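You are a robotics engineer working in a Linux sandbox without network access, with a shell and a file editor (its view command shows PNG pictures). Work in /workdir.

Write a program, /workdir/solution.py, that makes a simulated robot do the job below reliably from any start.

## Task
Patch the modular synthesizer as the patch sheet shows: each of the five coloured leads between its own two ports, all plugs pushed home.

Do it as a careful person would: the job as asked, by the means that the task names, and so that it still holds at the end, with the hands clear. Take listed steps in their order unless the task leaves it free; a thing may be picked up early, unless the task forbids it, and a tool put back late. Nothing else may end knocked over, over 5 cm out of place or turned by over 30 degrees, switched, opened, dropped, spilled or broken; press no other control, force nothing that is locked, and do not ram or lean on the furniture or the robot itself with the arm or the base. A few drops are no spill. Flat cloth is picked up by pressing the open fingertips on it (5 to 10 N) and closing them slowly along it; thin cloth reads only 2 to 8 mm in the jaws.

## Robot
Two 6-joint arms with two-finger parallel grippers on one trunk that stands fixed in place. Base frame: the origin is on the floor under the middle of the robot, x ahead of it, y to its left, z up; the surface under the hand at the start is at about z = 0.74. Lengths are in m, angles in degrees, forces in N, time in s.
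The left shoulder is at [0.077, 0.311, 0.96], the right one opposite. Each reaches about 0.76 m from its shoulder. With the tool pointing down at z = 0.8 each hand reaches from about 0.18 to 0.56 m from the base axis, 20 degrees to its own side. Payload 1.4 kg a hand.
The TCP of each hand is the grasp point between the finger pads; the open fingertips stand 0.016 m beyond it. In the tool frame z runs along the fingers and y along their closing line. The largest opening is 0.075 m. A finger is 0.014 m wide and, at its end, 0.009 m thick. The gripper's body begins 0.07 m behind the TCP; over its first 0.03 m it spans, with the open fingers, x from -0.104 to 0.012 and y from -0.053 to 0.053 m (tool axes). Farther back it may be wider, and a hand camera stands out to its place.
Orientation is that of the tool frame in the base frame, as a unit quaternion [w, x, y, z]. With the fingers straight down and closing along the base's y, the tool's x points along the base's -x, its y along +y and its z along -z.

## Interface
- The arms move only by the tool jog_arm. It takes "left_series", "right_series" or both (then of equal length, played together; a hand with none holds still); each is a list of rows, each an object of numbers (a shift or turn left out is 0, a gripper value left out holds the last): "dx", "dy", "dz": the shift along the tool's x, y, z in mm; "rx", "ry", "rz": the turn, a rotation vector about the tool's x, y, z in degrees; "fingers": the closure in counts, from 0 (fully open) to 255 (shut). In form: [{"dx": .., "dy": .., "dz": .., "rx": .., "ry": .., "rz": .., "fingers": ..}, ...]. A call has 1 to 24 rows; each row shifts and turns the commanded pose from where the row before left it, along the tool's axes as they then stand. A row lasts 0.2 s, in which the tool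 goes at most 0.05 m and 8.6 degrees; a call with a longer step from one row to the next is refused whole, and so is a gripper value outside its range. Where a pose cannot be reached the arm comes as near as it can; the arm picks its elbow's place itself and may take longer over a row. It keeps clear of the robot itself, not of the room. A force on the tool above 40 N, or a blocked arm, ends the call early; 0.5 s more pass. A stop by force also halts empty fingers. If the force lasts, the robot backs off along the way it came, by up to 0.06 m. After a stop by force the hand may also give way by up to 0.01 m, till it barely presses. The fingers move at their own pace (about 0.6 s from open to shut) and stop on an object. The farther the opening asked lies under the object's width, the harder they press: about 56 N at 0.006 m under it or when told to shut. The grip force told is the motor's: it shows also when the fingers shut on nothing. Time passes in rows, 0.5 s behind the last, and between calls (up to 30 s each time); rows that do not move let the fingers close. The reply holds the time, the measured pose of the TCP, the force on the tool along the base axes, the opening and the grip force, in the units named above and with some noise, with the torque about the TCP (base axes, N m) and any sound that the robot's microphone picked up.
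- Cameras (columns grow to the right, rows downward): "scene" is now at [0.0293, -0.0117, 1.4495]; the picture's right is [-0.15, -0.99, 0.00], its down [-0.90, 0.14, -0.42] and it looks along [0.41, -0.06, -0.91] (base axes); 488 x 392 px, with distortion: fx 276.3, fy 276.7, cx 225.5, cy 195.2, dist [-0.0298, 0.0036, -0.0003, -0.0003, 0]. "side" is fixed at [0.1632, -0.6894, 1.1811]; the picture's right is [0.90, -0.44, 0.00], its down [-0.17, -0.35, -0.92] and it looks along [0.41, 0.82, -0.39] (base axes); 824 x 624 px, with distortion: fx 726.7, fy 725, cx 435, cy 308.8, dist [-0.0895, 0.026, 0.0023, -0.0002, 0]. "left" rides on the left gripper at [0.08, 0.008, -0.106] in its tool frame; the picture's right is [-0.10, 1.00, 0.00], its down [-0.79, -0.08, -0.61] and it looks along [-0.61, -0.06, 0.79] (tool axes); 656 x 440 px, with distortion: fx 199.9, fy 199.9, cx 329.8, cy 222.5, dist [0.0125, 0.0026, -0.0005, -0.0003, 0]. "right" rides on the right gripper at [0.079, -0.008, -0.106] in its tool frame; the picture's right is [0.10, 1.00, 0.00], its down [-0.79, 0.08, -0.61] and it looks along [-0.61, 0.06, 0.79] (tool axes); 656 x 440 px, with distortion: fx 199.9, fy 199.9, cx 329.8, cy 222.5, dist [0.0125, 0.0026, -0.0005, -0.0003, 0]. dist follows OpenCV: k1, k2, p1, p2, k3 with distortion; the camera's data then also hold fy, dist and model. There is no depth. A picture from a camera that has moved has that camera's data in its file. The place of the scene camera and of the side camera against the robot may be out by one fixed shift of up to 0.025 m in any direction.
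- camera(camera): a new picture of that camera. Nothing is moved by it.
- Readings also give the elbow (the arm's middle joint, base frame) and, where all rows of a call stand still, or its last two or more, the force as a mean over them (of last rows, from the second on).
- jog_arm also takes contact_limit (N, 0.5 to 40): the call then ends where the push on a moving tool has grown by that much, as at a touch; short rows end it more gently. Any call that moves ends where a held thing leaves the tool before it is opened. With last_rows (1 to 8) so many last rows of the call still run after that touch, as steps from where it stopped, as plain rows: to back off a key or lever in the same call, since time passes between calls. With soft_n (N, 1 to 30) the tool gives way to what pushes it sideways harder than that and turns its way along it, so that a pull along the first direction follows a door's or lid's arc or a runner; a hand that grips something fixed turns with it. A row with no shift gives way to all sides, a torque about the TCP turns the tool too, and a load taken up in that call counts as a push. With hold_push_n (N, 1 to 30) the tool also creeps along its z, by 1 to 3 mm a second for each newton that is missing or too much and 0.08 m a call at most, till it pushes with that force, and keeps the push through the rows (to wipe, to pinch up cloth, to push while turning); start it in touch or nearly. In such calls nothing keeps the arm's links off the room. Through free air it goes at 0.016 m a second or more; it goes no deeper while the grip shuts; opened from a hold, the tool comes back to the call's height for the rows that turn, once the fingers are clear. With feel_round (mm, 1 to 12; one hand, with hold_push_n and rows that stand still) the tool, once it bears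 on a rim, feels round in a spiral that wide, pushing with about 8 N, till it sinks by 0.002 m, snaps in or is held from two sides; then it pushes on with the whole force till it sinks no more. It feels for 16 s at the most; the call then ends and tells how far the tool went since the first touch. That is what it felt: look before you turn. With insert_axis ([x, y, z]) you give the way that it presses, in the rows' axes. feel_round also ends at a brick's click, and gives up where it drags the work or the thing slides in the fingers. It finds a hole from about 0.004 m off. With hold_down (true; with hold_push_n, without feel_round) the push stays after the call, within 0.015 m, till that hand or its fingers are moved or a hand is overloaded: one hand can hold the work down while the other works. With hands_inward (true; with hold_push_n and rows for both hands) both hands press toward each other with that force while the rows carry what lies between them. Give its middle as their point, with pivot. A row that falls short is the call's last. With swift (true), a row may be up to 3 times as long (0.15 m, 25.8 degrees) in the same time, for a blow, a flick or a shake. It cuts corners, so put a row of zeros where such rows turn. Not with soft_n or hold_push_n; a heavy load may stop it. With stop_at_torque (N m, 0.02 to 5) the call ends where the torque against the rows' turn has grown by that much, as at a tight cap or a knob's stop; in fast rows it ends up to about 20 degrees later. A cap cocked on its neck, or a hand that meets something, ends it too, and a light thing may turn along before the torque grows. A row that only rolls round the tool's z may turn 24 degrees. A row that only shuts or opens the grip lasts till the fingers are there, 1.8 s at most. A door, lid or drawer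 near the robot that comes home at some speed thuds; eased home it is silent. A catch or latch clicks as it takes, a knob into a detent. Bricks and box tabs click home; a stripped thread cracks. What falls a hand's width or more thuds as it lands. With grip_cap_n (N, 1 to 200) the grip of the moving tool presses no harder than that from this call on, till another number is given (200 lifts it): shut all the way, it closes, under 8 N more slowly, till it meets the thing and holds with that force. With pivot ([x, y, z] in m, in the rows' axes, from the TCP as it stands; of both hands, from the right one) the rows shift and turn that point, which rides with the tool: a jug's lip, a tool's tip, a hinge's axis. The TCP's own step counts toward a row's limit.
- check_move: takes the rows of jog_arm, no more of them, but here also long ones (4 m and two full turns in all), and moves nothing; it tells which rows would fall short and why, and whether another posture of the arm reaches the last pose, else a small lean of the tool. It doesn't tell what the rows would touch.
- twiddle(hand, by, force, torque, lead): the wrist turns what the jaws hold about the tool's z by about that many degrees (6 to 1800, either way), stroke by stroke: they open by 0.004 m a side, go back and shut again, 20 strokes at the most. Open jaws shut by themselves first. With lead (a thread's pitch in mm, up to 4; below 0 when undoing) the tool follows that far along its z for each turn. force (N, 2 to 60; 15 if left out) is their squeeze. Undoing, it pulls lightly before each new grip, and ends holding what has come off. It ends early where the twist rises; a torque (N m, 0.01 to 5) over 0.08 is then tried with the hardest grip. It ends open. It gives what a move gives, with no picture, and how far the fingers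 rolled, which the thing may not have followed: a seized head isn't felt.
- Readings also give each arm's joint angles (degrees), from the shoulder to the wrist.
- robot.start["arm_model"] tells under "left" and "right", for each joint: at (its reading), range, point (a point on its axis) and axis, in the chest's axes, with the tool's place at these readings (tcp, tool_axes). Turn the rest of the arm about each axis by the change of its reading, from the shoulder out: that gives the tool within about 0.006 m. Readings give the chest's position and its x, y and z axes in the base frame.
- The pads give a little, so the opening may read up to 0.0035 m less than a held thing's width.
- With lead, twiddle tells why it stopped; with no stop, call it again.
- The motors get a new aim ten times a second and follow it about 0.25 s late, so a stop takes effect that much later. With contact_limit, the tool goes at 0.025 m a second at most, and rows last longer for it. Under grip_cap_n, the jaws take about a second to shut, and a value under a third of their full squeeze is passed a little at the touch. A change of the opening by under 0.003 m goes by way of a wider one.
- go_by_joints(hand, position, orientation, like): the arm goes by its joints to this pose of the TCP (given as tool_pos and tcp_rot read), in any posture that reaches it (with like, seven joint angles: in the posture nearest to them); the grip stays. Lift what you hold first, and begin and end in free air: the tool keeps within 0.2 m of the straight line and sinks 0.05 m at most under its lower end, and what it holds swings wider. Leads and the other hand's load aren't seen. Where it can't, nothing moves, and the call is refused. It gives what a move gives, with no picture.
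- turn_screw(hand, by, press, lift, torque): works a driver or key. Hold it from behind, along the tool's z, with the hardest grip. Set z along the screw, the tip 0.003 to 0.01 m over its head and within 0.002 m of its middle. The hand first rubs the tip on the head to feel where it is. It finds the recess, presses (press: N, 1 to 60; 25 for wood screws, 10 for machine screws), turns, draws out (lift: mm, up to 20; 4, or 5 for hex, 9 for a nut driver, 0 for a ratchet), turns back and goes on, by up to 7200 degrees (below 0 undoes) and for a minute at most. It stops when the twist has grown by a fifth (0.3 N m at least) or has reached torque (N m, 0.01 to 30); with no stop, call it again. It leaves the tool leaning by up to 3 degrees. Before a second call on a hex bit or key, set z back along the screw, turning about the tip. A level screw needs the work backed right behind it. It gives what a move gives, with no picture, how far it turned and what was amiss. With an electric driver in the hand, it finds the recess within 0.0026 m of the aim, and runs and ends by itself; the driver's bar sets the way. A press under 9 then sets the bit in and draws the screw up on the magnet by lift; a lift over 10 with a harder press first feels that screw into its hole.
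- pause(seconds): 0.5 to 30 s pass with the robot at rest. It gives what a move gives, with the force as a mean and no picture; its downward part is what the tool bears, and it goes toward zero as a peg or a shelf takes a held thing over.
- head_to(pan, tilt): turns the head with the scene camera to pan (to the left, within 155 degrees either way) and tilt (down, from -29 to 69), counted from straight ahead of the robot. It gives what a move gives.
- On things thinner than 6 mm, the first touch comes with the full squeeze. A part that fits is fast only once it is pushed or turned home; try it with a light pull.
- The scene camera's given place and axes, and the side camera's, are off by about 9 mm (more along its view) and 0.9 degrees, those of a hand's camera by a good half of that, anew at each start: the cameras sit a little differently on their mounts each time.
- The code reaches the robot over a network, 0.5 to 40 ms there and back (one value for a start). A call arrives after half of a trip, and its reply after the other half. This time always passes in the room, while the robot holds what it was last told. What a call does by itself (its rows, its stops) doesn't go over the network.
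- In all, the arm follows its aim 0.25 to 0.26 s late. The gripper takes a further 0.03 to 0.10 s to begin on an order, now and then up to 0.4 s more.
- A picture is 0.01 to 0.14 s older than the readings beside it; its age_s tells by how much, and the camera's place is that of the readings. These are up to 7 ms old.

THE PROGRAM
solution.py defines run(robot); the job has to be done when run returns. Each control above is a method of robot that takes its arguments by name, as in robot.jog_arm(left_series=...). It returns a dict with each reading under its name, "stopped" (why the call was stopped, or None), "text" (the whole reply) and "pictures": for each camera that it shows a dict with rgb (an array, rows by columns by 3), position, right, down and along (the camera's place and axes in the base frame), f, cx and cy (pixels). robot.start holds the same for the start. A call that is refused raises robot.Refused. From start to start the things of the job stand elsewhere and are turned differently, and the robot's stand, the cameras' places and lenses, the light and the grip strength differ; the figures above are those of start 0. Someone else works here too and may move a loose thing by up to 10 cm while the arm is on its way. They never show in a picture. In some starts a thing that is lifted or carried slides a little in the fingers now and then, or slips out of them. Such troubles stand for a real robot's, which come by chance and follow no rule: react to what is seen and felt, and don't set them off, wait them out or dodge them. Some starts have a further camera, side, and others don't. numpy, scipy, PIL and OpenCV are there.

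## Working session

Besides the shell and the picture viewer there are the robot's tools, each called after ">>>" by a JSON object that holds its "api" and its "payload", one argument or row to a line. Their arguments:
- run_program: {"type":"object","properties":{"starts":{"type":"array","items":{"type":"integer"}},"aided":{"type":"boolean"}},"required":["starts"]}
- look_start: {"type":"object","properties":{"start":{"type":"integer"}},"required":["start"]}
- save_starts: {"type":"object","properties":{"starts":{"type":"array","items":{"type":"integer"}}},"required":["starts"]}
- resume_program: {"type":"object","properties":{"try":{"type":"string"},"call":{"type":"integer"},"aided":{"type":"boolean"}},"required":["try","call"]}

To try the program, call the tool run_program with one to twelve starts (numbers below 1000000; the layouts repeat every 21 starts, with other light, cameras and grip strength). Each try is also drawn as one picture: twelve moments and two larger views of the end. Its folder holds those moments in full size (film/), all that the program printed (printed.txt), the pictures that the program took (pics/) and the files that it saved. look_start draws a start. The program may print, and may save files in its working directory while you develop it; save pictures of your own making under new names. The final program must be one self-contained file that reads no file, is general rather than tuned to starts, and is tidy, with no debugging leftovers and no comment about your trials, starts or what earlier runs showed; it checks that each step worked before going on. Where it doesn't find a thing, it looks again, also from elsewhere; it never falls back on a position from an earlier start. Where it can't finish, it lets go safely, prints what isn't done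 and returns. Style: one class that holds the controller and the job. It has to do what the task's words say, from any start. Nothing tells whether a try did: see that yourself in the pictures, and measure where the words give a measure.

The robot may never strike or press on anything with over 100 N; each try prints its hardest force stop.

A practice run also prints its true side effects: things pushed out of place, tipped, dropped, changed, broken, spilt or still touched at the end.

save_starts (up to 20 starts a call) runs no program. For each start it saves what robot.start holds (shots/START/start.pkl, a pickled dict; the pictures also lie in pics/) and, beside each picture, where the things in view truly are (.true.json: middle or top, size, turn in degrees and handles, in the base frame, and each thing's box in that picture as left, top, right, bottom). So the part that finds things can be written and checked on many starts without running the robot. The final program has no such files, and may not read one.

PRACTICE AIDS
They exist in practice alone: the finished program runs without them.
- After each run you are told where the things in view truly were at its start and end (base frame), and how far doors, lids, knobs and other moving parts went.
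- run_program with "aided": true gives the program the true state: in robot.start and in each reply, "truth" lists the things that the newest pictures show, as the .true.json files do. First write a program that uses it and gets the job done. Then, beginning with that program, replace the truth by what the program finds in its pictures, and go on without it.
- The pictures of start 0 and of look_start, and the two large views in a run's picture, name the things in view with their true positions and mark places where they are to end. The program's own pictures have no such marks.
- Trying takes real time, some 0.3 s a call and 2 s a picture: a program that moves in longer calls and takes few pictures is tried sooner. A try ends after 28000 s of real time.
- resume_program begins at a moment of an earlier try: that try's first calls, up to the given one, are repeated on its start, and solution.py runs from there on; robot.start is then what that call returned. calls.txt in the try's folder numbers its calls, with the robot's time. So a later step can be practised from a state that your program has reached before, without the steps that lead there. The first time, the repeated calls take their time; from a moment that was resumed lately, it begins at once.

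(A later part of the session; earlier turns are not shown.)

>>> {"api": "run_program", "payload": {
  "starts": [164,165,166,167,168,170],
  "aided": true
}}

```text
start 164: the program ran to its end; ended at 926 s after 694 calls; force stops 10, the hardest at 40 N; side effects: ms red lead b is still touched; ms yellow lead b is still touched; ms yellow lead is still touched; picture: runs/043_start164/film.png
truly, at the start (base frame, m): red synth lead middle [0.304, -0.127, 0.743]; red plug middle [0.384, -0.071, 0.746], turned -68.0 degrees; red plug middle [0.4, -0.11, 0.746], turned -68.0 degrees; yellow synth lead middle [0.447, 0.268, 0.743]; yellow plug middle [0.545, 0.247, 0.746], turned -126.0 degrees; yellow plug middle [0.521, 0.213, 0.746], turned -126.0 degrees; green synth lead middle [0.388, -0.223, 0.743]; green plug middle [0.483, -0.247, 0.746], turned -117.0 degrees; green plug middle [0.464, -0.284, 0.746], turned -117.0 degrees; blue synth lead middle [0.296, 0.074, 0.744]; blue plug middle [0.396, 0.093, 0.746], turned -89.0 degrees; blue plug middle [0.387, 0.043, 0.746], turned -96.0 degrees; white synth lead middle [0.278, 0.041, 0.743]; white plug middle [0.363, 0.017, 0.746], turned -124.0 degrees; white plug middle [0.366, -0.013, 0.746], turned -112.0 degrees; short block middle [0.385, 0.318, 0.767], turned -86.0 degrees
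truly, at the end (base frame, m): red synth lead middle [0.578, 0.19, 0.912]; red plug middle [0.57, 0.102, 0.802], turned 113.0 degrees; red plug middle [0.544, 0.296, 0.885], turned 130.0 degrees; yellow synth lead middle [0.552, 0.05, 0.829]; yellow plug middle [0.516, 0.011, 0.802], turned -158.0 degrees; yellow plug middle [0.528, 0.108, 0.803], turned -60.0 degrees; green synth lead middle [0.567, 0.022, 0.895]; green plug middle [0.565, 0.054, 0.802], turned 48.0 degrees; green plug middle [0.56, 0.006, 0.802], turned -155.0 degrees; blue synth lead middle [0.551, -0.094, 0.85]; blue plug middle [0.501, -0.132, 0.802], turned 144.0 degrees; blue plug middle [0.511, -0.037, 0.802], turned -84.0 degrees; white synth lead middle [0.556, -0.123, 0.825]; white plug middle [0.506, -0.085, 0.802], turned 131.0 degrees; white plug middle [0.545, -0.137, 0.802], turned 99.0 degrees; tall block middle [0.545, 0.318, 0.792], turned -89.0 degrees
truly, parts that move: brown mailer left inner wall turns from 90 (shut) to 0 (open) degrees: -0 at the start, -0 to -0 on the way, -0 at the end
Setback: the blue plug is no longer where it lay.
Setback: the red plug did not go home in SEQUENCER PITCH.
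Setback: an arm was stopped on its way.
Setback: an arm was stopped on its way.
Setback: an arm was stopped on its way.
Setback: an arm was stopped on its way.
Setback: an arm was stopped on its way.
Setback: an arm was stopped on its way.
Setback: an arm was stopped on its way.
Setback: an arm was stopped on its way.
Setback: an arm was stopped on its way.
9 925.9

start 165: the program ran to its end; ended at 1386 s after 1110 calls; force stops 1, the hardest at 40 N; side effects: none; picture: runs/043_start165/film.png
truly, at the start (base frame, m): red synth lead middle [0.319, -0.106, 0.744]; red plug middle [0.41, -0.072, 0.746], turned -81.0 degrees; red plug middle [0.416, -0.113, 0.746], turned -84.0 degrees; yellow synth lead middle [0.32, 0.139, 0.743]; yellow plug middle [0.408, 0.181, 0.746], turned -77.0 degrees; yellow plug middle [0.417, 0.14, 0.746], turned -77.0 degrees; green synth lead middle [0.306, -0.158, 0.744]; green plug middle [0.403, -0.166, 0.746], turned -108.0 degrees; green plug middle [0.393, -0.205, 0.746], turned -107.0 degrees; blue synth lead middle [0.314, 0.03, 0.744]; blue plug middle [0.399, 0.087, 0.746], turned -66.0 degrees; blue plug middle [0.403, 0.052, 0.746], turned -60.0 degrees; white synth lead middle [0.295, -0.027, 0.744]; white plug middle [0.386, -0.005, 0.746], turned -91.0 degrees; white plug middle [0.395, -0.038, 0.746], turned -86.0 degrees; low block middle [0.305, 0.318, 0.755], turned -94.0 degrees
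truly, at the end (base frame, m): red synth lead middle [0.576, 0.101, 0.854]; red plug middle [0.529, 0.071, 0.802], turned 167.0 degrees; red plug middle [0.527, 0.119, 0.802], turned 12.0 degrees; yellow synth lead middle [0.425, -0.026, 0.815]; yellow plug middle [0.417, -0.007, 0.746], turned -149.0 degrees; yellow plug middle [0.489, -0.027, 0.802], turned 38.0 degrees; green synth lead middle [0.582, 0.009, 0.849]; green plug middle [0.531, 0.023, 0.802], turned -159.0 degrees; green plug middle [0.533, -0.025, 0.802], turned 24.0 degrees; blue synth lead middle [0.507, -0.139, 0.832]; blue plug middle [0.491, -0.075, 0.802], turned 71.0 degrees; blue plug middle [0.495, -0.171, 0.802], turned 35.0 degrees; white synth lead middle [0.554, -0.14, 0.825]; white plug middle [0.493, -0.122, 0.802], turned 156.0 degrees; white plug middle [0.539, -0.169, 0.803], turned 98.0 degrees; short block middle [0.385, 0.318, 0.767], turned -86.0 degrees
truly, parts that move: brown mailer left inner wall turns from 90 (shut) to 0 (open) degrees: -0 at the start, -0 to -0 on the way, -0 at the end
Setback: the red plug did not go home in SEQUENCER PITCH.
Setback: an arm was stopped on its way.
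Setback: the red plug did not find OSCILLATOR PITCH.
Setback: the left hand lost its plug.
Setback: the red plug did not go home in OSCILLATOR PITCH.
Not patched: yellow.
9 1386.0

start 166: the program ran to its end; ended at 882 s after 606 calls; force stops 1, the hardest at 42 N; side effects: none; picture: runs/043_start166/film.png
truly, at the start (base frame, m): red synth lead middle [0.306, -0.167, 0.744]; red plug middle [0.396, -0.17, 0.746], turned -107.0 degrees; red plug middle [0.4, -0.208, 0.746], turned -104.0 degrees; yellow synth lead middle [0.333, 0.054, 0.743]; yellow plug middle [0.427, 0.078, 0.746], turned -88.0 degrees; yellow plug middle [0.429, 0.036, 0.746], turned -88.0 degrees; green synth lead middle [0.432, -0.356, 0.743]; green plug middle [0.524, -0.322, 0.746], turned -82.0 degrees; green plug middle [0.53, -0.364, 0.746], turned -82.0 degrees; blue synth lead middle [0.345, -0.05, 0.743]; blue plug middle [0.434, -0.011, 0.746], turned -78.0 degrees; blue plug middle [0.443, -0.052, 0.746], turned -79.0 degrees; white synth lead middle [0.323, -0.115, 0.744]; white plug middle [0.425, -0.092, 0.746], turned -87.0 degrees; white plug middle [0.412, -0.133, 0.746], turned -86.0 degrees; low block middle [0.305, 0.295, 0.755], turned -86.0 degrees
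truly, at the end (base frame, m): red synth lead middle [0.606, 0.024, 0.872]; red plug middle [0.559, -0.004, 0.802], turned 121.0 degrees; red plug middle [0.559, 0.044, 0.802], turned 150.0 degrees; yellow synth lead middle [0.467, -0.094, 0.805]; yellow plug middle [0.41, -0.083, 0.749], turned 159.0 degrees; yellow plug middle [0.515, -0.1, 0.802], turned 30.0 degrees; green synth lead middle [0.6, -0.08, 0.823]; green plug middle [0.559, -0.052, 0.802], turned 148.0 degrees; green plug middle [0.559, -0.1, 0.802], turned 100.0 degrees; blue synth lead middle [0.555, -0.194, 0.878]; blue plug middle [0.515, -0.244, 0.802], turned 121.0 degrees; blue plug middle [0.515, -0.148, 0.802], turned 148.0 degrees; white synth lead middle [0.583, -0.193, 0.852]; white plug middle [0.559, -0.244, 0.802], turned -158.0 degrees; white plug middle [0.515, -0.196, 0.802], turned 63.0 degrees; short block middle [0.385, 0.295, 0.767], turned -97.0 degrees
truly, parts that move: brown mailer left inner wall turns from 90 (shut) to 0 (open) degrees: -0 at the start, -0 to -0 on the way, -0 at the end
Setback: an arm was stopped on its way.
Setback: the red plug did not go home in OSCILLATOR PITCH.
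Not patched: yellow.
9 882.0

start 167: the program ran to its end; ended at 2271 s after 1962 calls; force stops 1, the hardest at 40 N; side effects: none; picture: runs/043_start167/film.png
truly, at the start (base frame, m): red synth lead middle [0.304, 0.029, 0.743]; red plug middle [0.397, 0.034, 0.746], turned -100.0 degrees; red plug middle [0.398, -0.004, 0.746], turned -101.0 degrees; yellow synth lead middle [0.341, 0.252, 0.743]; yellow plug middle [0.429, 0.294, 0.746], turned -77.0 degrees; yellow plug middle [0.438, 0.253, 0.746], turned -77.0 degrees; green synth lead middle [0.445, -0.129, 0.743]; green plug middle [0.542, -0.141, 0.746], turned -109.0 degrees; green plug middle [0.528, -0.18, 0.746], turned -109.0 degrees; blue synth lead middle [0.293, 0.191, 0.743]; blue plug middle [0.387, 0.217, 0.746], turned -87.0 degrees; blue plug middle [0.39, 0.175, 0.746], turned -87.0 degrees; white synth lead middle [0.29, 0.094, 0.743]; white plug middle [0.387, 0.116, 0.746], turned -87.0 degrees; white plug middle [0.384, 0.088, 0.746], turned -81.0 degrees; brown mailer left front ear middle [0.304, -0.368, 0.741], turned to -0.0 degrees (shut 90.0, open 0.0)
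truly, at the end (base frame, m): red synth lead middle [0.404, 0.011, 0.805]; red plug middle [0.372, 0.126, 0.81], turned 178.0 degrees; red plug middle [0.353, -0.09, 0.749], turned 84.0 degrees; yellow synth lead middle [0.432, 0.089, 0.854]; yellow plug middle [0.427, 0.017, 0.802], turned 75.0 degrees; yellow plug middle [0.361, 0.086, 0.802], turned 101.0 degrees; green synth lead middle [0.474, 0.086, 0.823]; green plug middle [0.426, 0.082, 0.802], turned -166.0 degrees; green plug middle [0.459, 0.047, 0.802], turned 154.0 degrees; blue synth lead middle [0.514, -0.029, 0.886]; blue plug middle [0.526, -0.088, 0.802], turned 77.0 degrees; blue plug middle [0.46, -0.018, 0.802], turned 103.0 degrees; white synth lead middle [0.532, -0.101, 0.832]; white plug middle [0.493, -0.053, 0.802], turned 88.0 degrees; white plug middle [0.558, -0.058, 0.802], turned 152.0 degrees; brown mailer left front ear middle [0.304, -0.368, 0.741], turned to -0.0 degrees (shut 90.0, open 0.0)
truly, parts that move: brown mailer left front ear turns from 90 (shut) to 0 (open) degrees: -0 at the start, -0 to -0 on the way, -0 at the end; brown mailer left inner wall turns from 90 (shut) to 0 (open) degrees: -0 at the start, -0 to -0 on the way, -0 at the end
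Setback: the white plug did not go home in AMPLIFIER LEVEL.
Setback: the red plug does not stand in OSCILLATOR PITCH.
Setback: the left hand lost its plug.
Setback: something lies under the fingers beside the red plug.
Setback: the red plug did not go home in SEQUENCER PITCH.
Setback: the red plug did not go home in SEQUENCER PITCH.
Setback: the red plug did not go home in SEQUENCER PITCH.
Setback: the red plug did not go home in SEQUENCER PITCH.
Setback: the red plug did not find SEQUENCER PITCH.
Setback: the red plug did not go home in SEQUENCER PITCH.
Setback: the red plug did not find SEQUENCER PITCH.
Not patched: red.
8 2270.7

start 168: the program ran to its end; ended at 1336 s after 926 calls; force stops 1, the hardest at 47 N; side effects: none; picture: runs/043_start168/film.png
truly, at the start (base frame, m): red synth lead middle [0.291, -0.078, 0.744]; red plug middle [0.389, -0.08, 0.746], turned -101.0 degrees; red plug middle [0.374, -0.133, 0.746], turned -112.0 degrees; yellow synth lead middle [0.287, 0.204, 0.743]; yellow plug middle [0.384, 0.219, 0.746], turned -94.0 degrees; yellow plug middle [0.381, 0.177, 0.746], turned -94.0 degrees; green synth lead middle [0.431, -0.277, 0.743]; green plug middle [0.517, -0.23, 0.746], turned -74.0 degrees; green plug middle [0.529, -0.27, 0.746], turned -74.0 degrees; blue synth lead middle [0.294, 0.107, 0.743]; blue plug middle [0.391, 0.108, 0.746], turned -101.0 degrees; blue plug middle [0.383, 0.067, 0.746], turned -101.0 degrees; white synth lead middle [0.316, -0.049, 0.743]; white plug middle [0.39, 0.016, 0.746], turned -62.0 degrees; white plug middle [0.411, -0.021, 0.746], turned -61.0 degrees; low block middle [0.305, 0.318, 0.755], turned -94.0 degrees
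truly, at the end (base frame, m): red synth lead middle [0.58, 0.125, 0.822]; red plug middle [0.544, 0.156, 0.802], turned 142.0 degrees; red plug middle [0.539, 0.108, 0.802], turned 97.0 degrees; yellow synth lead middle [0.518, 0.066, 0.887]; yellow plug middle [0.484, 0.018, 0.802], turned 28.0 degrees; yellow plug middle [0.495, 0.113, 0.802], turned 58.0 degrees; green synth lead middle [0.577, 0.033, 0.826]; green plug middle [0.534, 0.061, 0.802], turned 148.0 degrees; green plug middle [0.528, 0.013, 0.802], turned 70.0 degrees; blue synth lead middle [0.425, -0.072, 0.79]; blue plug middle [0.479, -0.03, 0.803], turned 35.0 degrees; blue plug middle [0.354, -0.12, 0.746], turned 11.0 degrees; white synth lead middle [0.529, -0.101, 0.851]; white plug middle [0.474, -0.078, 0.802], turned -126.0 degrees; white plug middle [0.512, -0.13, 0.802], turned -57.0 degrees; short block middle [0.385, 0.318, 0.767], turned -86.0 degrees
truly, parts that move: brown mailer left inner wall turns from 90 (shut) to 0 (open) degrees: -0 at the start, -0 to -0 on the way, -0 at the end
Setback: an arm was stopped on its way.
Setback: the plug in AMPLIFIER LEVEL is stuck.
Setback: the white plug did not go home in AMPLIFIER LEVEL.
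Setback: the white plug came out of AMPLIFIER LEVEL.
Setback: the white plug did not go home in AMPLIFIER LEVEL.
Setback: the white plug did not go home in ENVELOPE OUT.
Not patched: blue.
9 1336.3

start 170: the program ran to its end; ended at 1268 s after 848 calls; force stops 0; side effects: none; picture: runs/043_start170/film.png
truly, at the start (base frame, m): red synth lead middle [0.302, -0.151, 0.743]; red plug middle [0.373, -0.084, 0.746], turned -59.0 degrees; red plug middle [0.394, -0.12, 0.746], turned -60.0 degrees; yellow synth lead middle [0.276, 0.211, 0.743]; yellow plug middle [0.372, 0.197, 0.746], turned -110.0 degrees; yellow plug middle [0.357, 0.158, 0.746], turned -110.0 degrees; green synth lead middle [0.297, -0.218, 0.744]; green plug middle [0.394, -0.208, 0.746], turned -95.0 degrees; green plug middle [0.391, -0.245, 0.746], turned -96.0 degrees; blue synth lead middle [0.284, 0.065, 0.743]; blue plug middle [0.38, 0.083, 0.746], turned -91.0 degrees; blue plug middle [0.379, 0.041, 0.746], turned -91.0 degrees; white synth lead middle [0.306, -0.021, 0.743]; white plug middle [0.401, 0.003, 0.746], turned -88.0 degrees; white plug middle [0.402, -0.039, 0.746], turned -88.0 degrees; short block middle [0.385, 0.318, 0.767], turned -86.0 degrees
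truly, at the end (base frame, m): red synth lead middle [0.567, 0.071, 0.822]; red plug middle [0.533, 0.104, 0.802], turned 137.0 degrees; red plug middle [0.528, 0.056, 0.802], turned 102.0 degrees; yellow synth lead middle [0.505, 0.014, 0.889]; yellow plug middle [0.475, -0.035, 0.802], turned 24.0 degrees; yellow plug middle [0.485, 0.06, 0.802], turned 67.0 degrees; green synth lead middle [0.562, -0.021, 0.822]; green plug middle [0.524, 0.008, 0.802], turned 142.0 degrees; green plug middle [0.519, -0.039, 0.802], turned 97.0 degrees; blue synth lead middle [0.51, -0.128, 0.831]; blue plug middle [0.471, -0.083, 0.801], turned -167.0 degrees; blue plug middle [0.461, -0.179, 0.802], turned 169.0 degrees; white synth lead middle [0.522, -0.158, 0.823]; white plug middle [0.466, -0.131, 0.802], turned 137.0 degrees; white plug middle [0.505, -0.183, 0.802], turned 92.0 degrees; low block middle [0.305, 0.318, 0.755], turned -94.0 degrees
truly, parts that move: brown mailer left inner wall turns from 90 (shut) to 0 (open) degrees: -0 at the start, -0 to -0 on the way, -0 at the end
Setback: the blue plug does not stand in FILTER LOW.
Setback: the dangling blue plug was not caught.
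Setback: the dangling blue plug was not caught.
Setback: the dangling blue plug was not caught.
All five leads are patched.
10 1267.5
```

```bash
cd /workdir; for d in runs/043_*; do echo "# $d"; grep "RISES\|SETBACK\|STOP\|== check" $d/log.txt | sed 's/stopped in row//; s/the force on the tool passed its limit at//; s/(the readings.*//; s/SETBACK/S/' | awk '/RISES/{if(n++)next; print substr($0,1,230); next}{print substr($0,1,52)}' | head -12 | tr '\n' ';' | tr -s ' '; echo; done
```

```text
# runs/043_start164
S 384 the blue plug is no longer where it lay;== check 501 746.2;RISES SEQUENCER PITCH -1 -0 0 - 0 -0 1 -0 | -0 0 1 0 1 -0 1 0 | - -0 2 -0 -2 -1 - 1 | -1 -0 -0 0 -1 -1 0 1 | 2 1 0 3 1 -2 1 1 | 0 1 -0 0 -1 -2 1 1 | -0 -2 -0 -1 -1 -2 -2 2 | -1 -0 -2 - -0 -1 2 -3 | 1 1 3 1 -0 1 1 2 | 1 1 0 0 -0 1 ;S 553 the red plug did not go home in SEQUENCER PITC; STOP 565 2 (right hand): 40 N ;S 565 an arm was stopped on its way; STOP 579 2 (right hand): 40 N ;S 579 an arm was stopped on its way; STOP 594 3 (right hand): 40 N ;S 594 an arm was stopped on its way; STOP 608 2 (right hand): 40 N ;S 608 an arm was stopped on its way;
# runs/043_start165
== check 461 689.0;RISES SEQUENCER PITCH -1 0 -0 - 0 -0 1 -0 | -1 0 -0 0 -0 0 1 1 | -0 -1 0 -0 0 -1 -2 1 | -0 0 1 2 - -1 1 3 | 1 1 1 2 -1 1 1 0 | 1 1 -0 1 -1 1 1 0 | -1 -3 -0 -1 -1 -2 -2 2 | 0 -2 -0 - 2 2 -3 1 | 0 1 1 1 -0 1 1 1 | 1 0 0 0 0 1 1 1;S 512 the red plug did not go home in SEQUENCER PITC; STOP 524 2 (right hand): 40 N ;S 524 an arm was stopped on its way;S 858 the red plug did not find OSCILLATOR PITCH; STOP 879 6 (left hand): the held thing left the t;S 879 the left hand lost its plug;S 998 the red plug did not go home in OSCILLATOR PIT;== check 1097 1370.8;
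# runs/043_start166
== check 446 703.7;RISES OSCILLATOR PITCH -0 0 0 0 -1 -0 1 2 | -0 -1 0 -0 -1 -0 1 1 | 1 -1 1 -0 -1 - 1 2 | 0 - 0 2 -2 1 -1 - | 0 -2 -1 2 -1 0 1 1 | -1 2 -0 1 1 -2 0 1 | -0 -2 0 -1 0 -0 -1 2 | -0 -2 1 -1 -4 -0 -1 -2 | 0 1 0 1 0 1 1 1 | 1 2 1 0 0 0 -0; STOP 462 2 (right hand): 42 N ;S 462 an arm was stopped on its way;S 511 the red plug did not go home in OSCILLATOR PIT;== check 593 867.2;
# runs/043_start167
S 398 the white plug did not go home in AMPLIFIER LE;== check 635 904.3;RISES OSCILLATOR PITCH 1 -1 1 1 1 -1 1 -0 | 0 2 1 1 1 - 1 0 | -0 - 0 - 1 - 1 - | - -0 -1 - 2 - - -0 | 1 -1 1 3 0 -1 1 1 | -1 -1 2 2 1 -1 1 1 | -2 -2 -1 0 -2 1 1 0 | -1 -2 1 -0 2 -0 -2 -3 | 1 0 1 1 1 -0 1 1 | -1 -1 -0 0 0 0 2 1;S 663 the red plug does not stand in OSCILLATOR PITC; STOP 743 8 (left hand): the held thing left the t;S 743 the left hand lost its plug;S 769 something lies under the fingers beside the re; STOP 772 1 (left hand): 40 N ;S 883 the red plug did not go home in SEQUENCER PITC;S 974 the red plug did not go home in SEQUENCER PITC;S 1121 the red plug did not go home in SEQUENCER PIT;S 1217 the red plug did not go home in SEQUENCER PIT;
# runs/043_start168
== check 450 744.4;RISES AMPLIFIER LEVEL 0 - 0 -0 0 0 1 1 | - -0 -0 -0 0 - - 1 | -0 -1 0 - - 4 1 1 | -0 0 -0 0 -0 -0 1 0 | -1 0 1 1 1 3 1 1 | 1 0 -0 0 -1 0 1 1 | -1 -2 1 -1 0 -2 -2 -1 | -2 -2 -2 -1 -2 -2 1 1 | -1 0 1 1 -0 1 1 1 | 0 0 0 1 -0 1 1 1; STOP 466 2 (right hand): 47 N ;S 466 an arm was stopped on its way;S 519 the plug in AMPLIFIER LEVEL is stuck;S 569 the white plug did not go home in AMPLIFIER LE;S 715 the white plug came out of AMPLIFIER LEVEL;S 758 the white plug did not go home in AMPLIFIER LE;S 849 the white plug did not go home in ENVELOPE OUT;== check 913 1321.5;
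# runs/043_start170
== check 455 677.9;RISES FILTER LOW -0 0 0 -0 -1 1 1 | -1 -0 -0 0 0 1 1 | 0 -0 -0 -0 - 1 0 | -0 -0 -0 -0 -2 0 1 | 1 -1 -0 0 3 1 1 | -0 2 -0 0 -0 1 1 | 1 -1 0 -1 -1 -2 3 | 3 -1 -0 - -2 2 -1 | 0 0 1 1 0 1 1 | 1 2 1 1 1 1 1;S 483 the blue plug does not stand in FILTER LOW;S 570 the dangling blue plug was not caught;S 654 the dangling blue plug was not caught;S 739 the dangling blue plug was not caught;== check 841 1259.4;
```

```bash
cd /workdir; ls; wc -l src/*; cat src/i_job.py; cat src/z_run.py
```

```text
__pycache__
e1.py
e10.py
e11.py
e12.py
e13.py
e14.py
e15.py
e16.py
e17.py
e18.py
e19.py
e2.py
e3.py
e4.py
e5.py
e6.py
e7.py
e8.py
e9.py
lg.sh
log.txt
lw.sh
mk.sh
pics
runs
shots
solution.py
src
src_034
src_035
src_037
src_039
src_040
src_041
src_042
start0
tools
v
  350 src/a_head.py
  119 src/b_panel.py
  176 src/c_motion.py
   80 src/d_calib.py
   57 src/e_look.py
  123 src/f_plug.py
  273 src/g_fetch.py
  159 src/h_insert.py
  119 src/i_job.py
    4 src/z_run.py
 1460 total

    # The job

    def advance(self, colour):
        """Does the next thing that a lead needs, as things stand."""
        ports, holders = dict(zip(HANDS, PATCH[colour])), self.holders()
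        plugged = [hand for hand in HANDS if ports[hand] in self.standing]
        loose = [hand for hand in plugged if ports[hand] not in self.home]
        poor = [hand for hand in holders if not self.arms[hand].held.fits]
        if loose:
            if loose[0] not in holders:
                self.take_standing(loose[0], colour, ports[loose[0]])
            self.sounds.clear()
            self.seat(loose[0], colour, ports[loose[0]])
        elif plugged and (poor or not holders):
            self.take_standing(plugged[0], colour, ports[plugged[0]])
            self.pull_out(plugged[0], ports[plugged[0]])
        elif not holders:
            self.pick_up(colour)
        elif len(holders) + len(plugged) == 1:
            self.take_hanging(OTHER[holders[0]], colour)
        elif poor:
            self.let_dangle(min(poor, key=lambda hand: self.arms[hand].held.slant))
        else:
            if not plugged:
                self.inspect(colour)
            if all(self.arms[hand].held.fits for hand in holders):
                self.plug_in(holders[0], colour, ports[holders[0]])

    def stand_clear(self, colour):
        """After a setback, takes the hands off the table and the panel."""
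        for (hand, arm), port in zip(self.arms.items(), PATCH[colour]):
            arm.stance = stance_of(self.pose(hand))
            if not arm.held:
                self.release(hand)
                if arm.stance[4] > 45:
                    self.draw_back(hand)
            elif port in self.standing:
                continue
            self.move(pace=0.5, **{hand: [*arm.stance[:2], max(arm.stance[2], 0.89), *arm.stance[3:]]})
            self.go_by_joints(hand, arm.command)

    def let_go(self, colour):
        """Frees both hands of a lead that is given up."""
        plugged = any(port in self.standing for port in PATCH[colour])
        for hand in self.holders():
            if plugged or len(self.holders()) > 1:
                self.release(hand)
                self.draw_back(hand)
            else:
                self.hang_up(hand)
                self.put_down(hand)

    def attempt(self, step, *details):
        """Runs a step and tells whether it worked."""
        try:
            step(*details)
            return True
        except (Setback, self.robot.Refused, np.linalg.LinAlgError, cv2.error) as setback:
            print(f"Setback: {setback}.")
            return False

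    def is_patched(self, colour):
        return self.home.issuperset(PATCH[colour])

    def patch(self, colour):
        self.tried, self.kinked = [], False
        for _ in range(25):
            if self.is_patched(colour):
                return
            if not self.attempt(self.advance, colour):
                self.attempt(self.stand_clear, colour)
        if not self.attempt(self.let_go, colour):
            for hand in self.holders():
                self.attempt(self.release, hand)

    def rise(self, view, colour, port):
        """How far above its home a view shows the plug in a port, or None if it shows none there."""
        middle = self.hole(port) + RIM * Z
        plug, (share,) = self.fit_plug([view], colour, plug_pose(middle, -Z, unit(middle - view.pose[:3, 3])),
                                       [0.0003, 0.0005, 0.003, 0.02, 0.02])
        return plug[2, 3] - middle[2] if share > 0.25 else None

    def check_plugs(self):
        """Looks along the panel, from more places if in doubt, and strikes off plugs that are missing or stand high."""
        rises = {(colour, port): [] for colour in PATCH for port in PATCH[colour] if port in self.home}
        views = 0
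        for stance in CHECKS:
            self.move(fingers=OPEN, **{hand: sided(hand, stance) for hand in HANDS})
            for view in [view for view in map(self.look, HANDS) if view.marks]:
                views += 1
                for plug, seen in rises.items():
                    seen += {self.rise(view, *plug)} - {None}
            if views > 2 and all(len(seen) > 1 and min(seen) < 0.003 for seen in rises.values()):
                return
        if views < 4:
            raise Setback("the panel shows too poorly for the plugs to be checked by sight")
        for (_, port), seen in rises.items():
            if not seen:
                self.home.remove(port)
                del self.standing[port]
            elif len(seen) > 1 and min(seen) > 0.003:
                self.home.remove(port)
                self.standing[port] = PANEL_Z + RIM + np.median(seen)

    def park(self):
        self.move(fingers=OPEN, **{hand: sided(hand, PARK) for hand in HANDS})

    def work(self):
        if any(self.attempt(self.prepare) for _ in range(3)):
            for _ in range(2):
                for colour in PATCH:
                    self.patch(colour)
                self.attempt(self.check_plugs)
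                if all(map(self.is_patched, PATCH)):
                    break
        self.attempt(self.park)
        undone = [colour for colour in PATCH if not self.is_patched(colour)]
        print(f"Not patched: {', '.join(undone)}." if undone else "All five leads are patched.")


def run(robot):
    Patcher(robot).work()
```

```bash
cd /workdir; cat src/h_insert.py
```

```text
    # Plugging in

    def pin_tip(self, hand):
        return carry(self.pose(hand), self.arms[hand].held.tip)

    def upright(self, hand, point, yaw):
        """The stance in which the held plug stands upright with its tip at this point."""
        held = self.arms[hand].held
        return in_full([*point - carry(tool_pose([0, 0, 0, yaw, held.slant]), held.tip), yaw, held.slant])

    def bear(self, hand, points, yaw, forces):
        """Leads the pin's tip through these points, bending the soft arm so that it exerts these forces."""
        arm = self.arms[hand]
        last, path = arm.joints, []
        for point, force in zip(*np.broadcast_arrays(np.atleast_2d(points), forces)):
            arm.stance = self.upright(hand, point, yaw)
            joints = self.motor_angles(hand, tool_pose(arm.stance))
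            pose, slopes = self.forward(hand, joints)
            torques = slopes.T @ np.r_[force, np.cross(pose[:3, :3] @ arm.held.tip, force)]
            lead = 0.9 * FRICTION_LAG * np.tanh((joints - last) / 0.001)
            path.append(self.forward(hand, joints + lead + torques / JOINT_STIFFNESS)[0])
            last = joints
        return self.play({hand: path})

    def press(self, hand, yaw, *forces):
        """Bears down on the pin where it is with these forces in turn; tells whether the arm kept the last."""
        return self.bear(hand, self.pin_tip(hand), yaw, np.outer(forces, -Z))

    def set_down(self, hand, point, yaw):
        """Lifts the pin over to a point of the panel and lets it down lightly; tells where it landed."""
        self.bear(hand, [self.pin_tip(hand) + 0.003 * Z, point + 0.007 * Z, point + 0.005 * Z], yaw, np.zeros(3))
        self.settle(hand, 0.0008)
        self.bear(hand, point + np.outer([0.003, 0.001, 0.001, 0.001], Z), yaw, np.outer([0, 0, 1.5, 2.5], -Z))
        return self.pin_tip(hand)

    def sinks_in(self, hand, yaw):
        """Whether a pin that rests on the panel goes in under a light push."""
        for forces in ((8,), (10, 12)):
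            kept = self.press(hand, yaw, *forces)
            depth = PANEL_Z - self.pin_tip(hand)[2] - kept * forces[-1] * FLEX
            if not 0.0004 < depth < 0.0032:
                break
        return depth >= 0.0032

    def find_hole(self, hand, hole, yaw):
        """Tries the pin wherever the hole is then likeliest to be, until it can be pushed in."""
        steps = np.arange(-0.009, 0.0091, 0.0005)
        spots, drift = grid(steps, steps, 0.0), -LANDS_SHORT * heading(yaw)
        odds = (1 + ((spots / (0.003, 0.0018, 1)) ** 2).sum(axis=2)) ** -2
        spots = carry(frame(hole + drift, turn(Z, yaw)), spots)
        for _ in range(12):
            aim = spots.reshape(-1, 3)[blur(odds, 2.5).argmax()]
            landed = self.set_down(hand, aim - drift, yaw)
            if self.sinks_in(hand, yaw):
                return True
            drift += (0.5, 0.5, 0) * (landed - aim)
            odds *= 1 - 0.9 * np.exp(-(np.linalg.norm((spots - landed)[..., :2], axis=2) / 0.0018) ** 4)
        self.press(hand, yaw, 0)
        return False

    def push_home(self, hand, yaw):
        """Presses harder and harder until the plug snaps in, then eases off."""
        for forces in ((11, 13, 15, 17, 18), (20, 22)):
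            if "snap" in self.sounds or not self.press(hand, yaw, *forces):
                break
        self.press(hand, yaw, 4)
        self.press(hand, yaw, 0)
        return "snap" in self.sounds

    def pull_out(self, hand, port):
        """Draws a held plug straight up out of its port."""
        yaw = PANEL_YAW * SIDE[hand]
        for force in (3, 7, 11, 14, 17, 20, 23):
            self.press(hand, yaw, -force)
            if self.pin_tip(hand)[2] > PANEL_Z:
                self.standing.pop(port, None)
                self.home.discard(port)
                return self.move(pace=0.5, **{hand: self.upright(hand, self.hole(port) + 0.07 * Z, yaw)})
        self.press(hand, yaw, 0)
        self.release(hand)
        raise Setback(f"the plug in {port} is stuck")

    def grasp_standing(self, hand, colour, port):
        """Shuts fingers that stand about a plug in its port."""
        yaw, middle = PANEL_YAW * SIDE[hand], np.r_[self.hole(port)[:2], self.standing[port]]
        self.move(pace=0.5, **{hand: self.around(middle, yaw, self.slant_for(hand, colour))})
        self.settle(hand, 0.001)
        if not self.grasp(hand, plug_pose(middle, -Z, heading(yaw))):
            del self.standing[port]
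            self.home.discard(port)
            raise Setback(f"the {colour} plug does not stand in {port}")

    def take_standing(self, hand, colour, port):
        """Goes to a plug that stands in its port and takes hold of it."""
        yaw, middle = PANEL_YAW * SIDE[hand], np.r_[self.hole(port)[:2], self.standing[port]]
        near = self.around(middle - 0.035 * heading(yaw), yaw, self.slant_for(hand, colour))
        self.make_way(OTHER[hand], port)
        self.move(fingers=AJAR, **{hand: shifted(near, (-0.03, 0, 0.07))})
        self.watch_synth(hand)
        self.move(pace=0.6, **{hand: shifted(near, 0.005 * Z)})
        self.grasp_standing(hand, colour, port)

    def beside(self, hand, port):
        """Where a hand keeps its end of the lead while the other hand works at a port."""
        return self.upright(hand, self.hole(port) + (-0.02, 0.2 * SIDE[hand], 0.07), -50 * SIDE[hand])

    def make_way(self, hand, port):
        if self.arms[hand].held:
            self.move(pace=0.6, **{hand: self.beside(hand, port)})

    def plug_in(self, hand, colour, port):
        """Brings a held plug over its port, looking on the way down, and feels it into the hole."""
        yaw, other = PANEL_YAW * SIDE[hand], OTHER[hand]
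        for back, height in ((0.035, 0.06), (0, 0.03), (0, 0.03), (0, 0.03)):
            hole = self.hole(port)
            stance = self.upright(hand, hole - back * heading(yaw) + height * Z, yaw)
            route = {hand: shifted(stance, max(PANEL_Z + 0.04 - self.camera_place(hand, stance)[2], 0) * Z)}
            if self.arms[other].held:
                route[other] = self.beside(other, port)
            self.move(pace=0.6, **route)
            self.measure_held(hand, colour, [self.watch_synth(hand)], 0.01)
            if not self.arms[hand].held.fits or np.linalg.norm(self.hole(port) - hole) > 0.01:
                raise Setback(f"the {colour} plug or the panel has shifted")
            self.sounds.clear()
            if not back and self.find_hole(hand, self.hole(port), yaw):
                return self.seat(hand, colour, port)
        self.arms[hand].held.fits = False
        raise Setback(f"the {colour} plug did not find {port}")

    def seat(self, hand, colour, port):
        """Pushes a plug home; one that sticks is let right itself in its port and is taken anew."""
        for attempt in range(3):
            self.standing[port] = self.pin_tip(hand)[2] + PIN_TIP
            if attempt:
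                self.release(hand, LOOSE)
                self.grasp_standing(hand, colour, port)
            if self.push_home(hand, PANEL_YAW * SIDE[hand]):
                self.standing[port] = PANEL_Z + RIM
                self.home.add(port)
                self.release(hand)
                return self.draw_back(hand)
            miss = self.pin_tip(hand) - self.hole(port)
            if miss[2] > -0.0035 or np.linalg.norm(miss[:2]) > 0.01:
                del self.standing[port]
                self.arms[hand].held.fits = port not in self.came_out
                self.came_out ^= {port}
                raise Setback(f"the {colour} plug came out of {port}")
        self.pull_out(hand, port)
        self.arms[hand].held.fits = False
        raise Setback(f"the {colour} plug did not go home in {port}")

    def draw_back(self, hand):
        """Takes the open fingers away from a standing plug, tipping them down so that its cable slides off."""
        arm = self.arms[hand]
        yaw, pitch = arm.stance[3:5]
        self.move(pace=0.6, **{hand: [[*arm.stance[:3] - back * heading(yaw) + up * Z, yaw, pitch - tip]
                                      for back, up, tip in ((0.05, 0.012, 17), (0.12, 0.045, 30))]})
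        self.go_by_joints(hand, arm.command)
```

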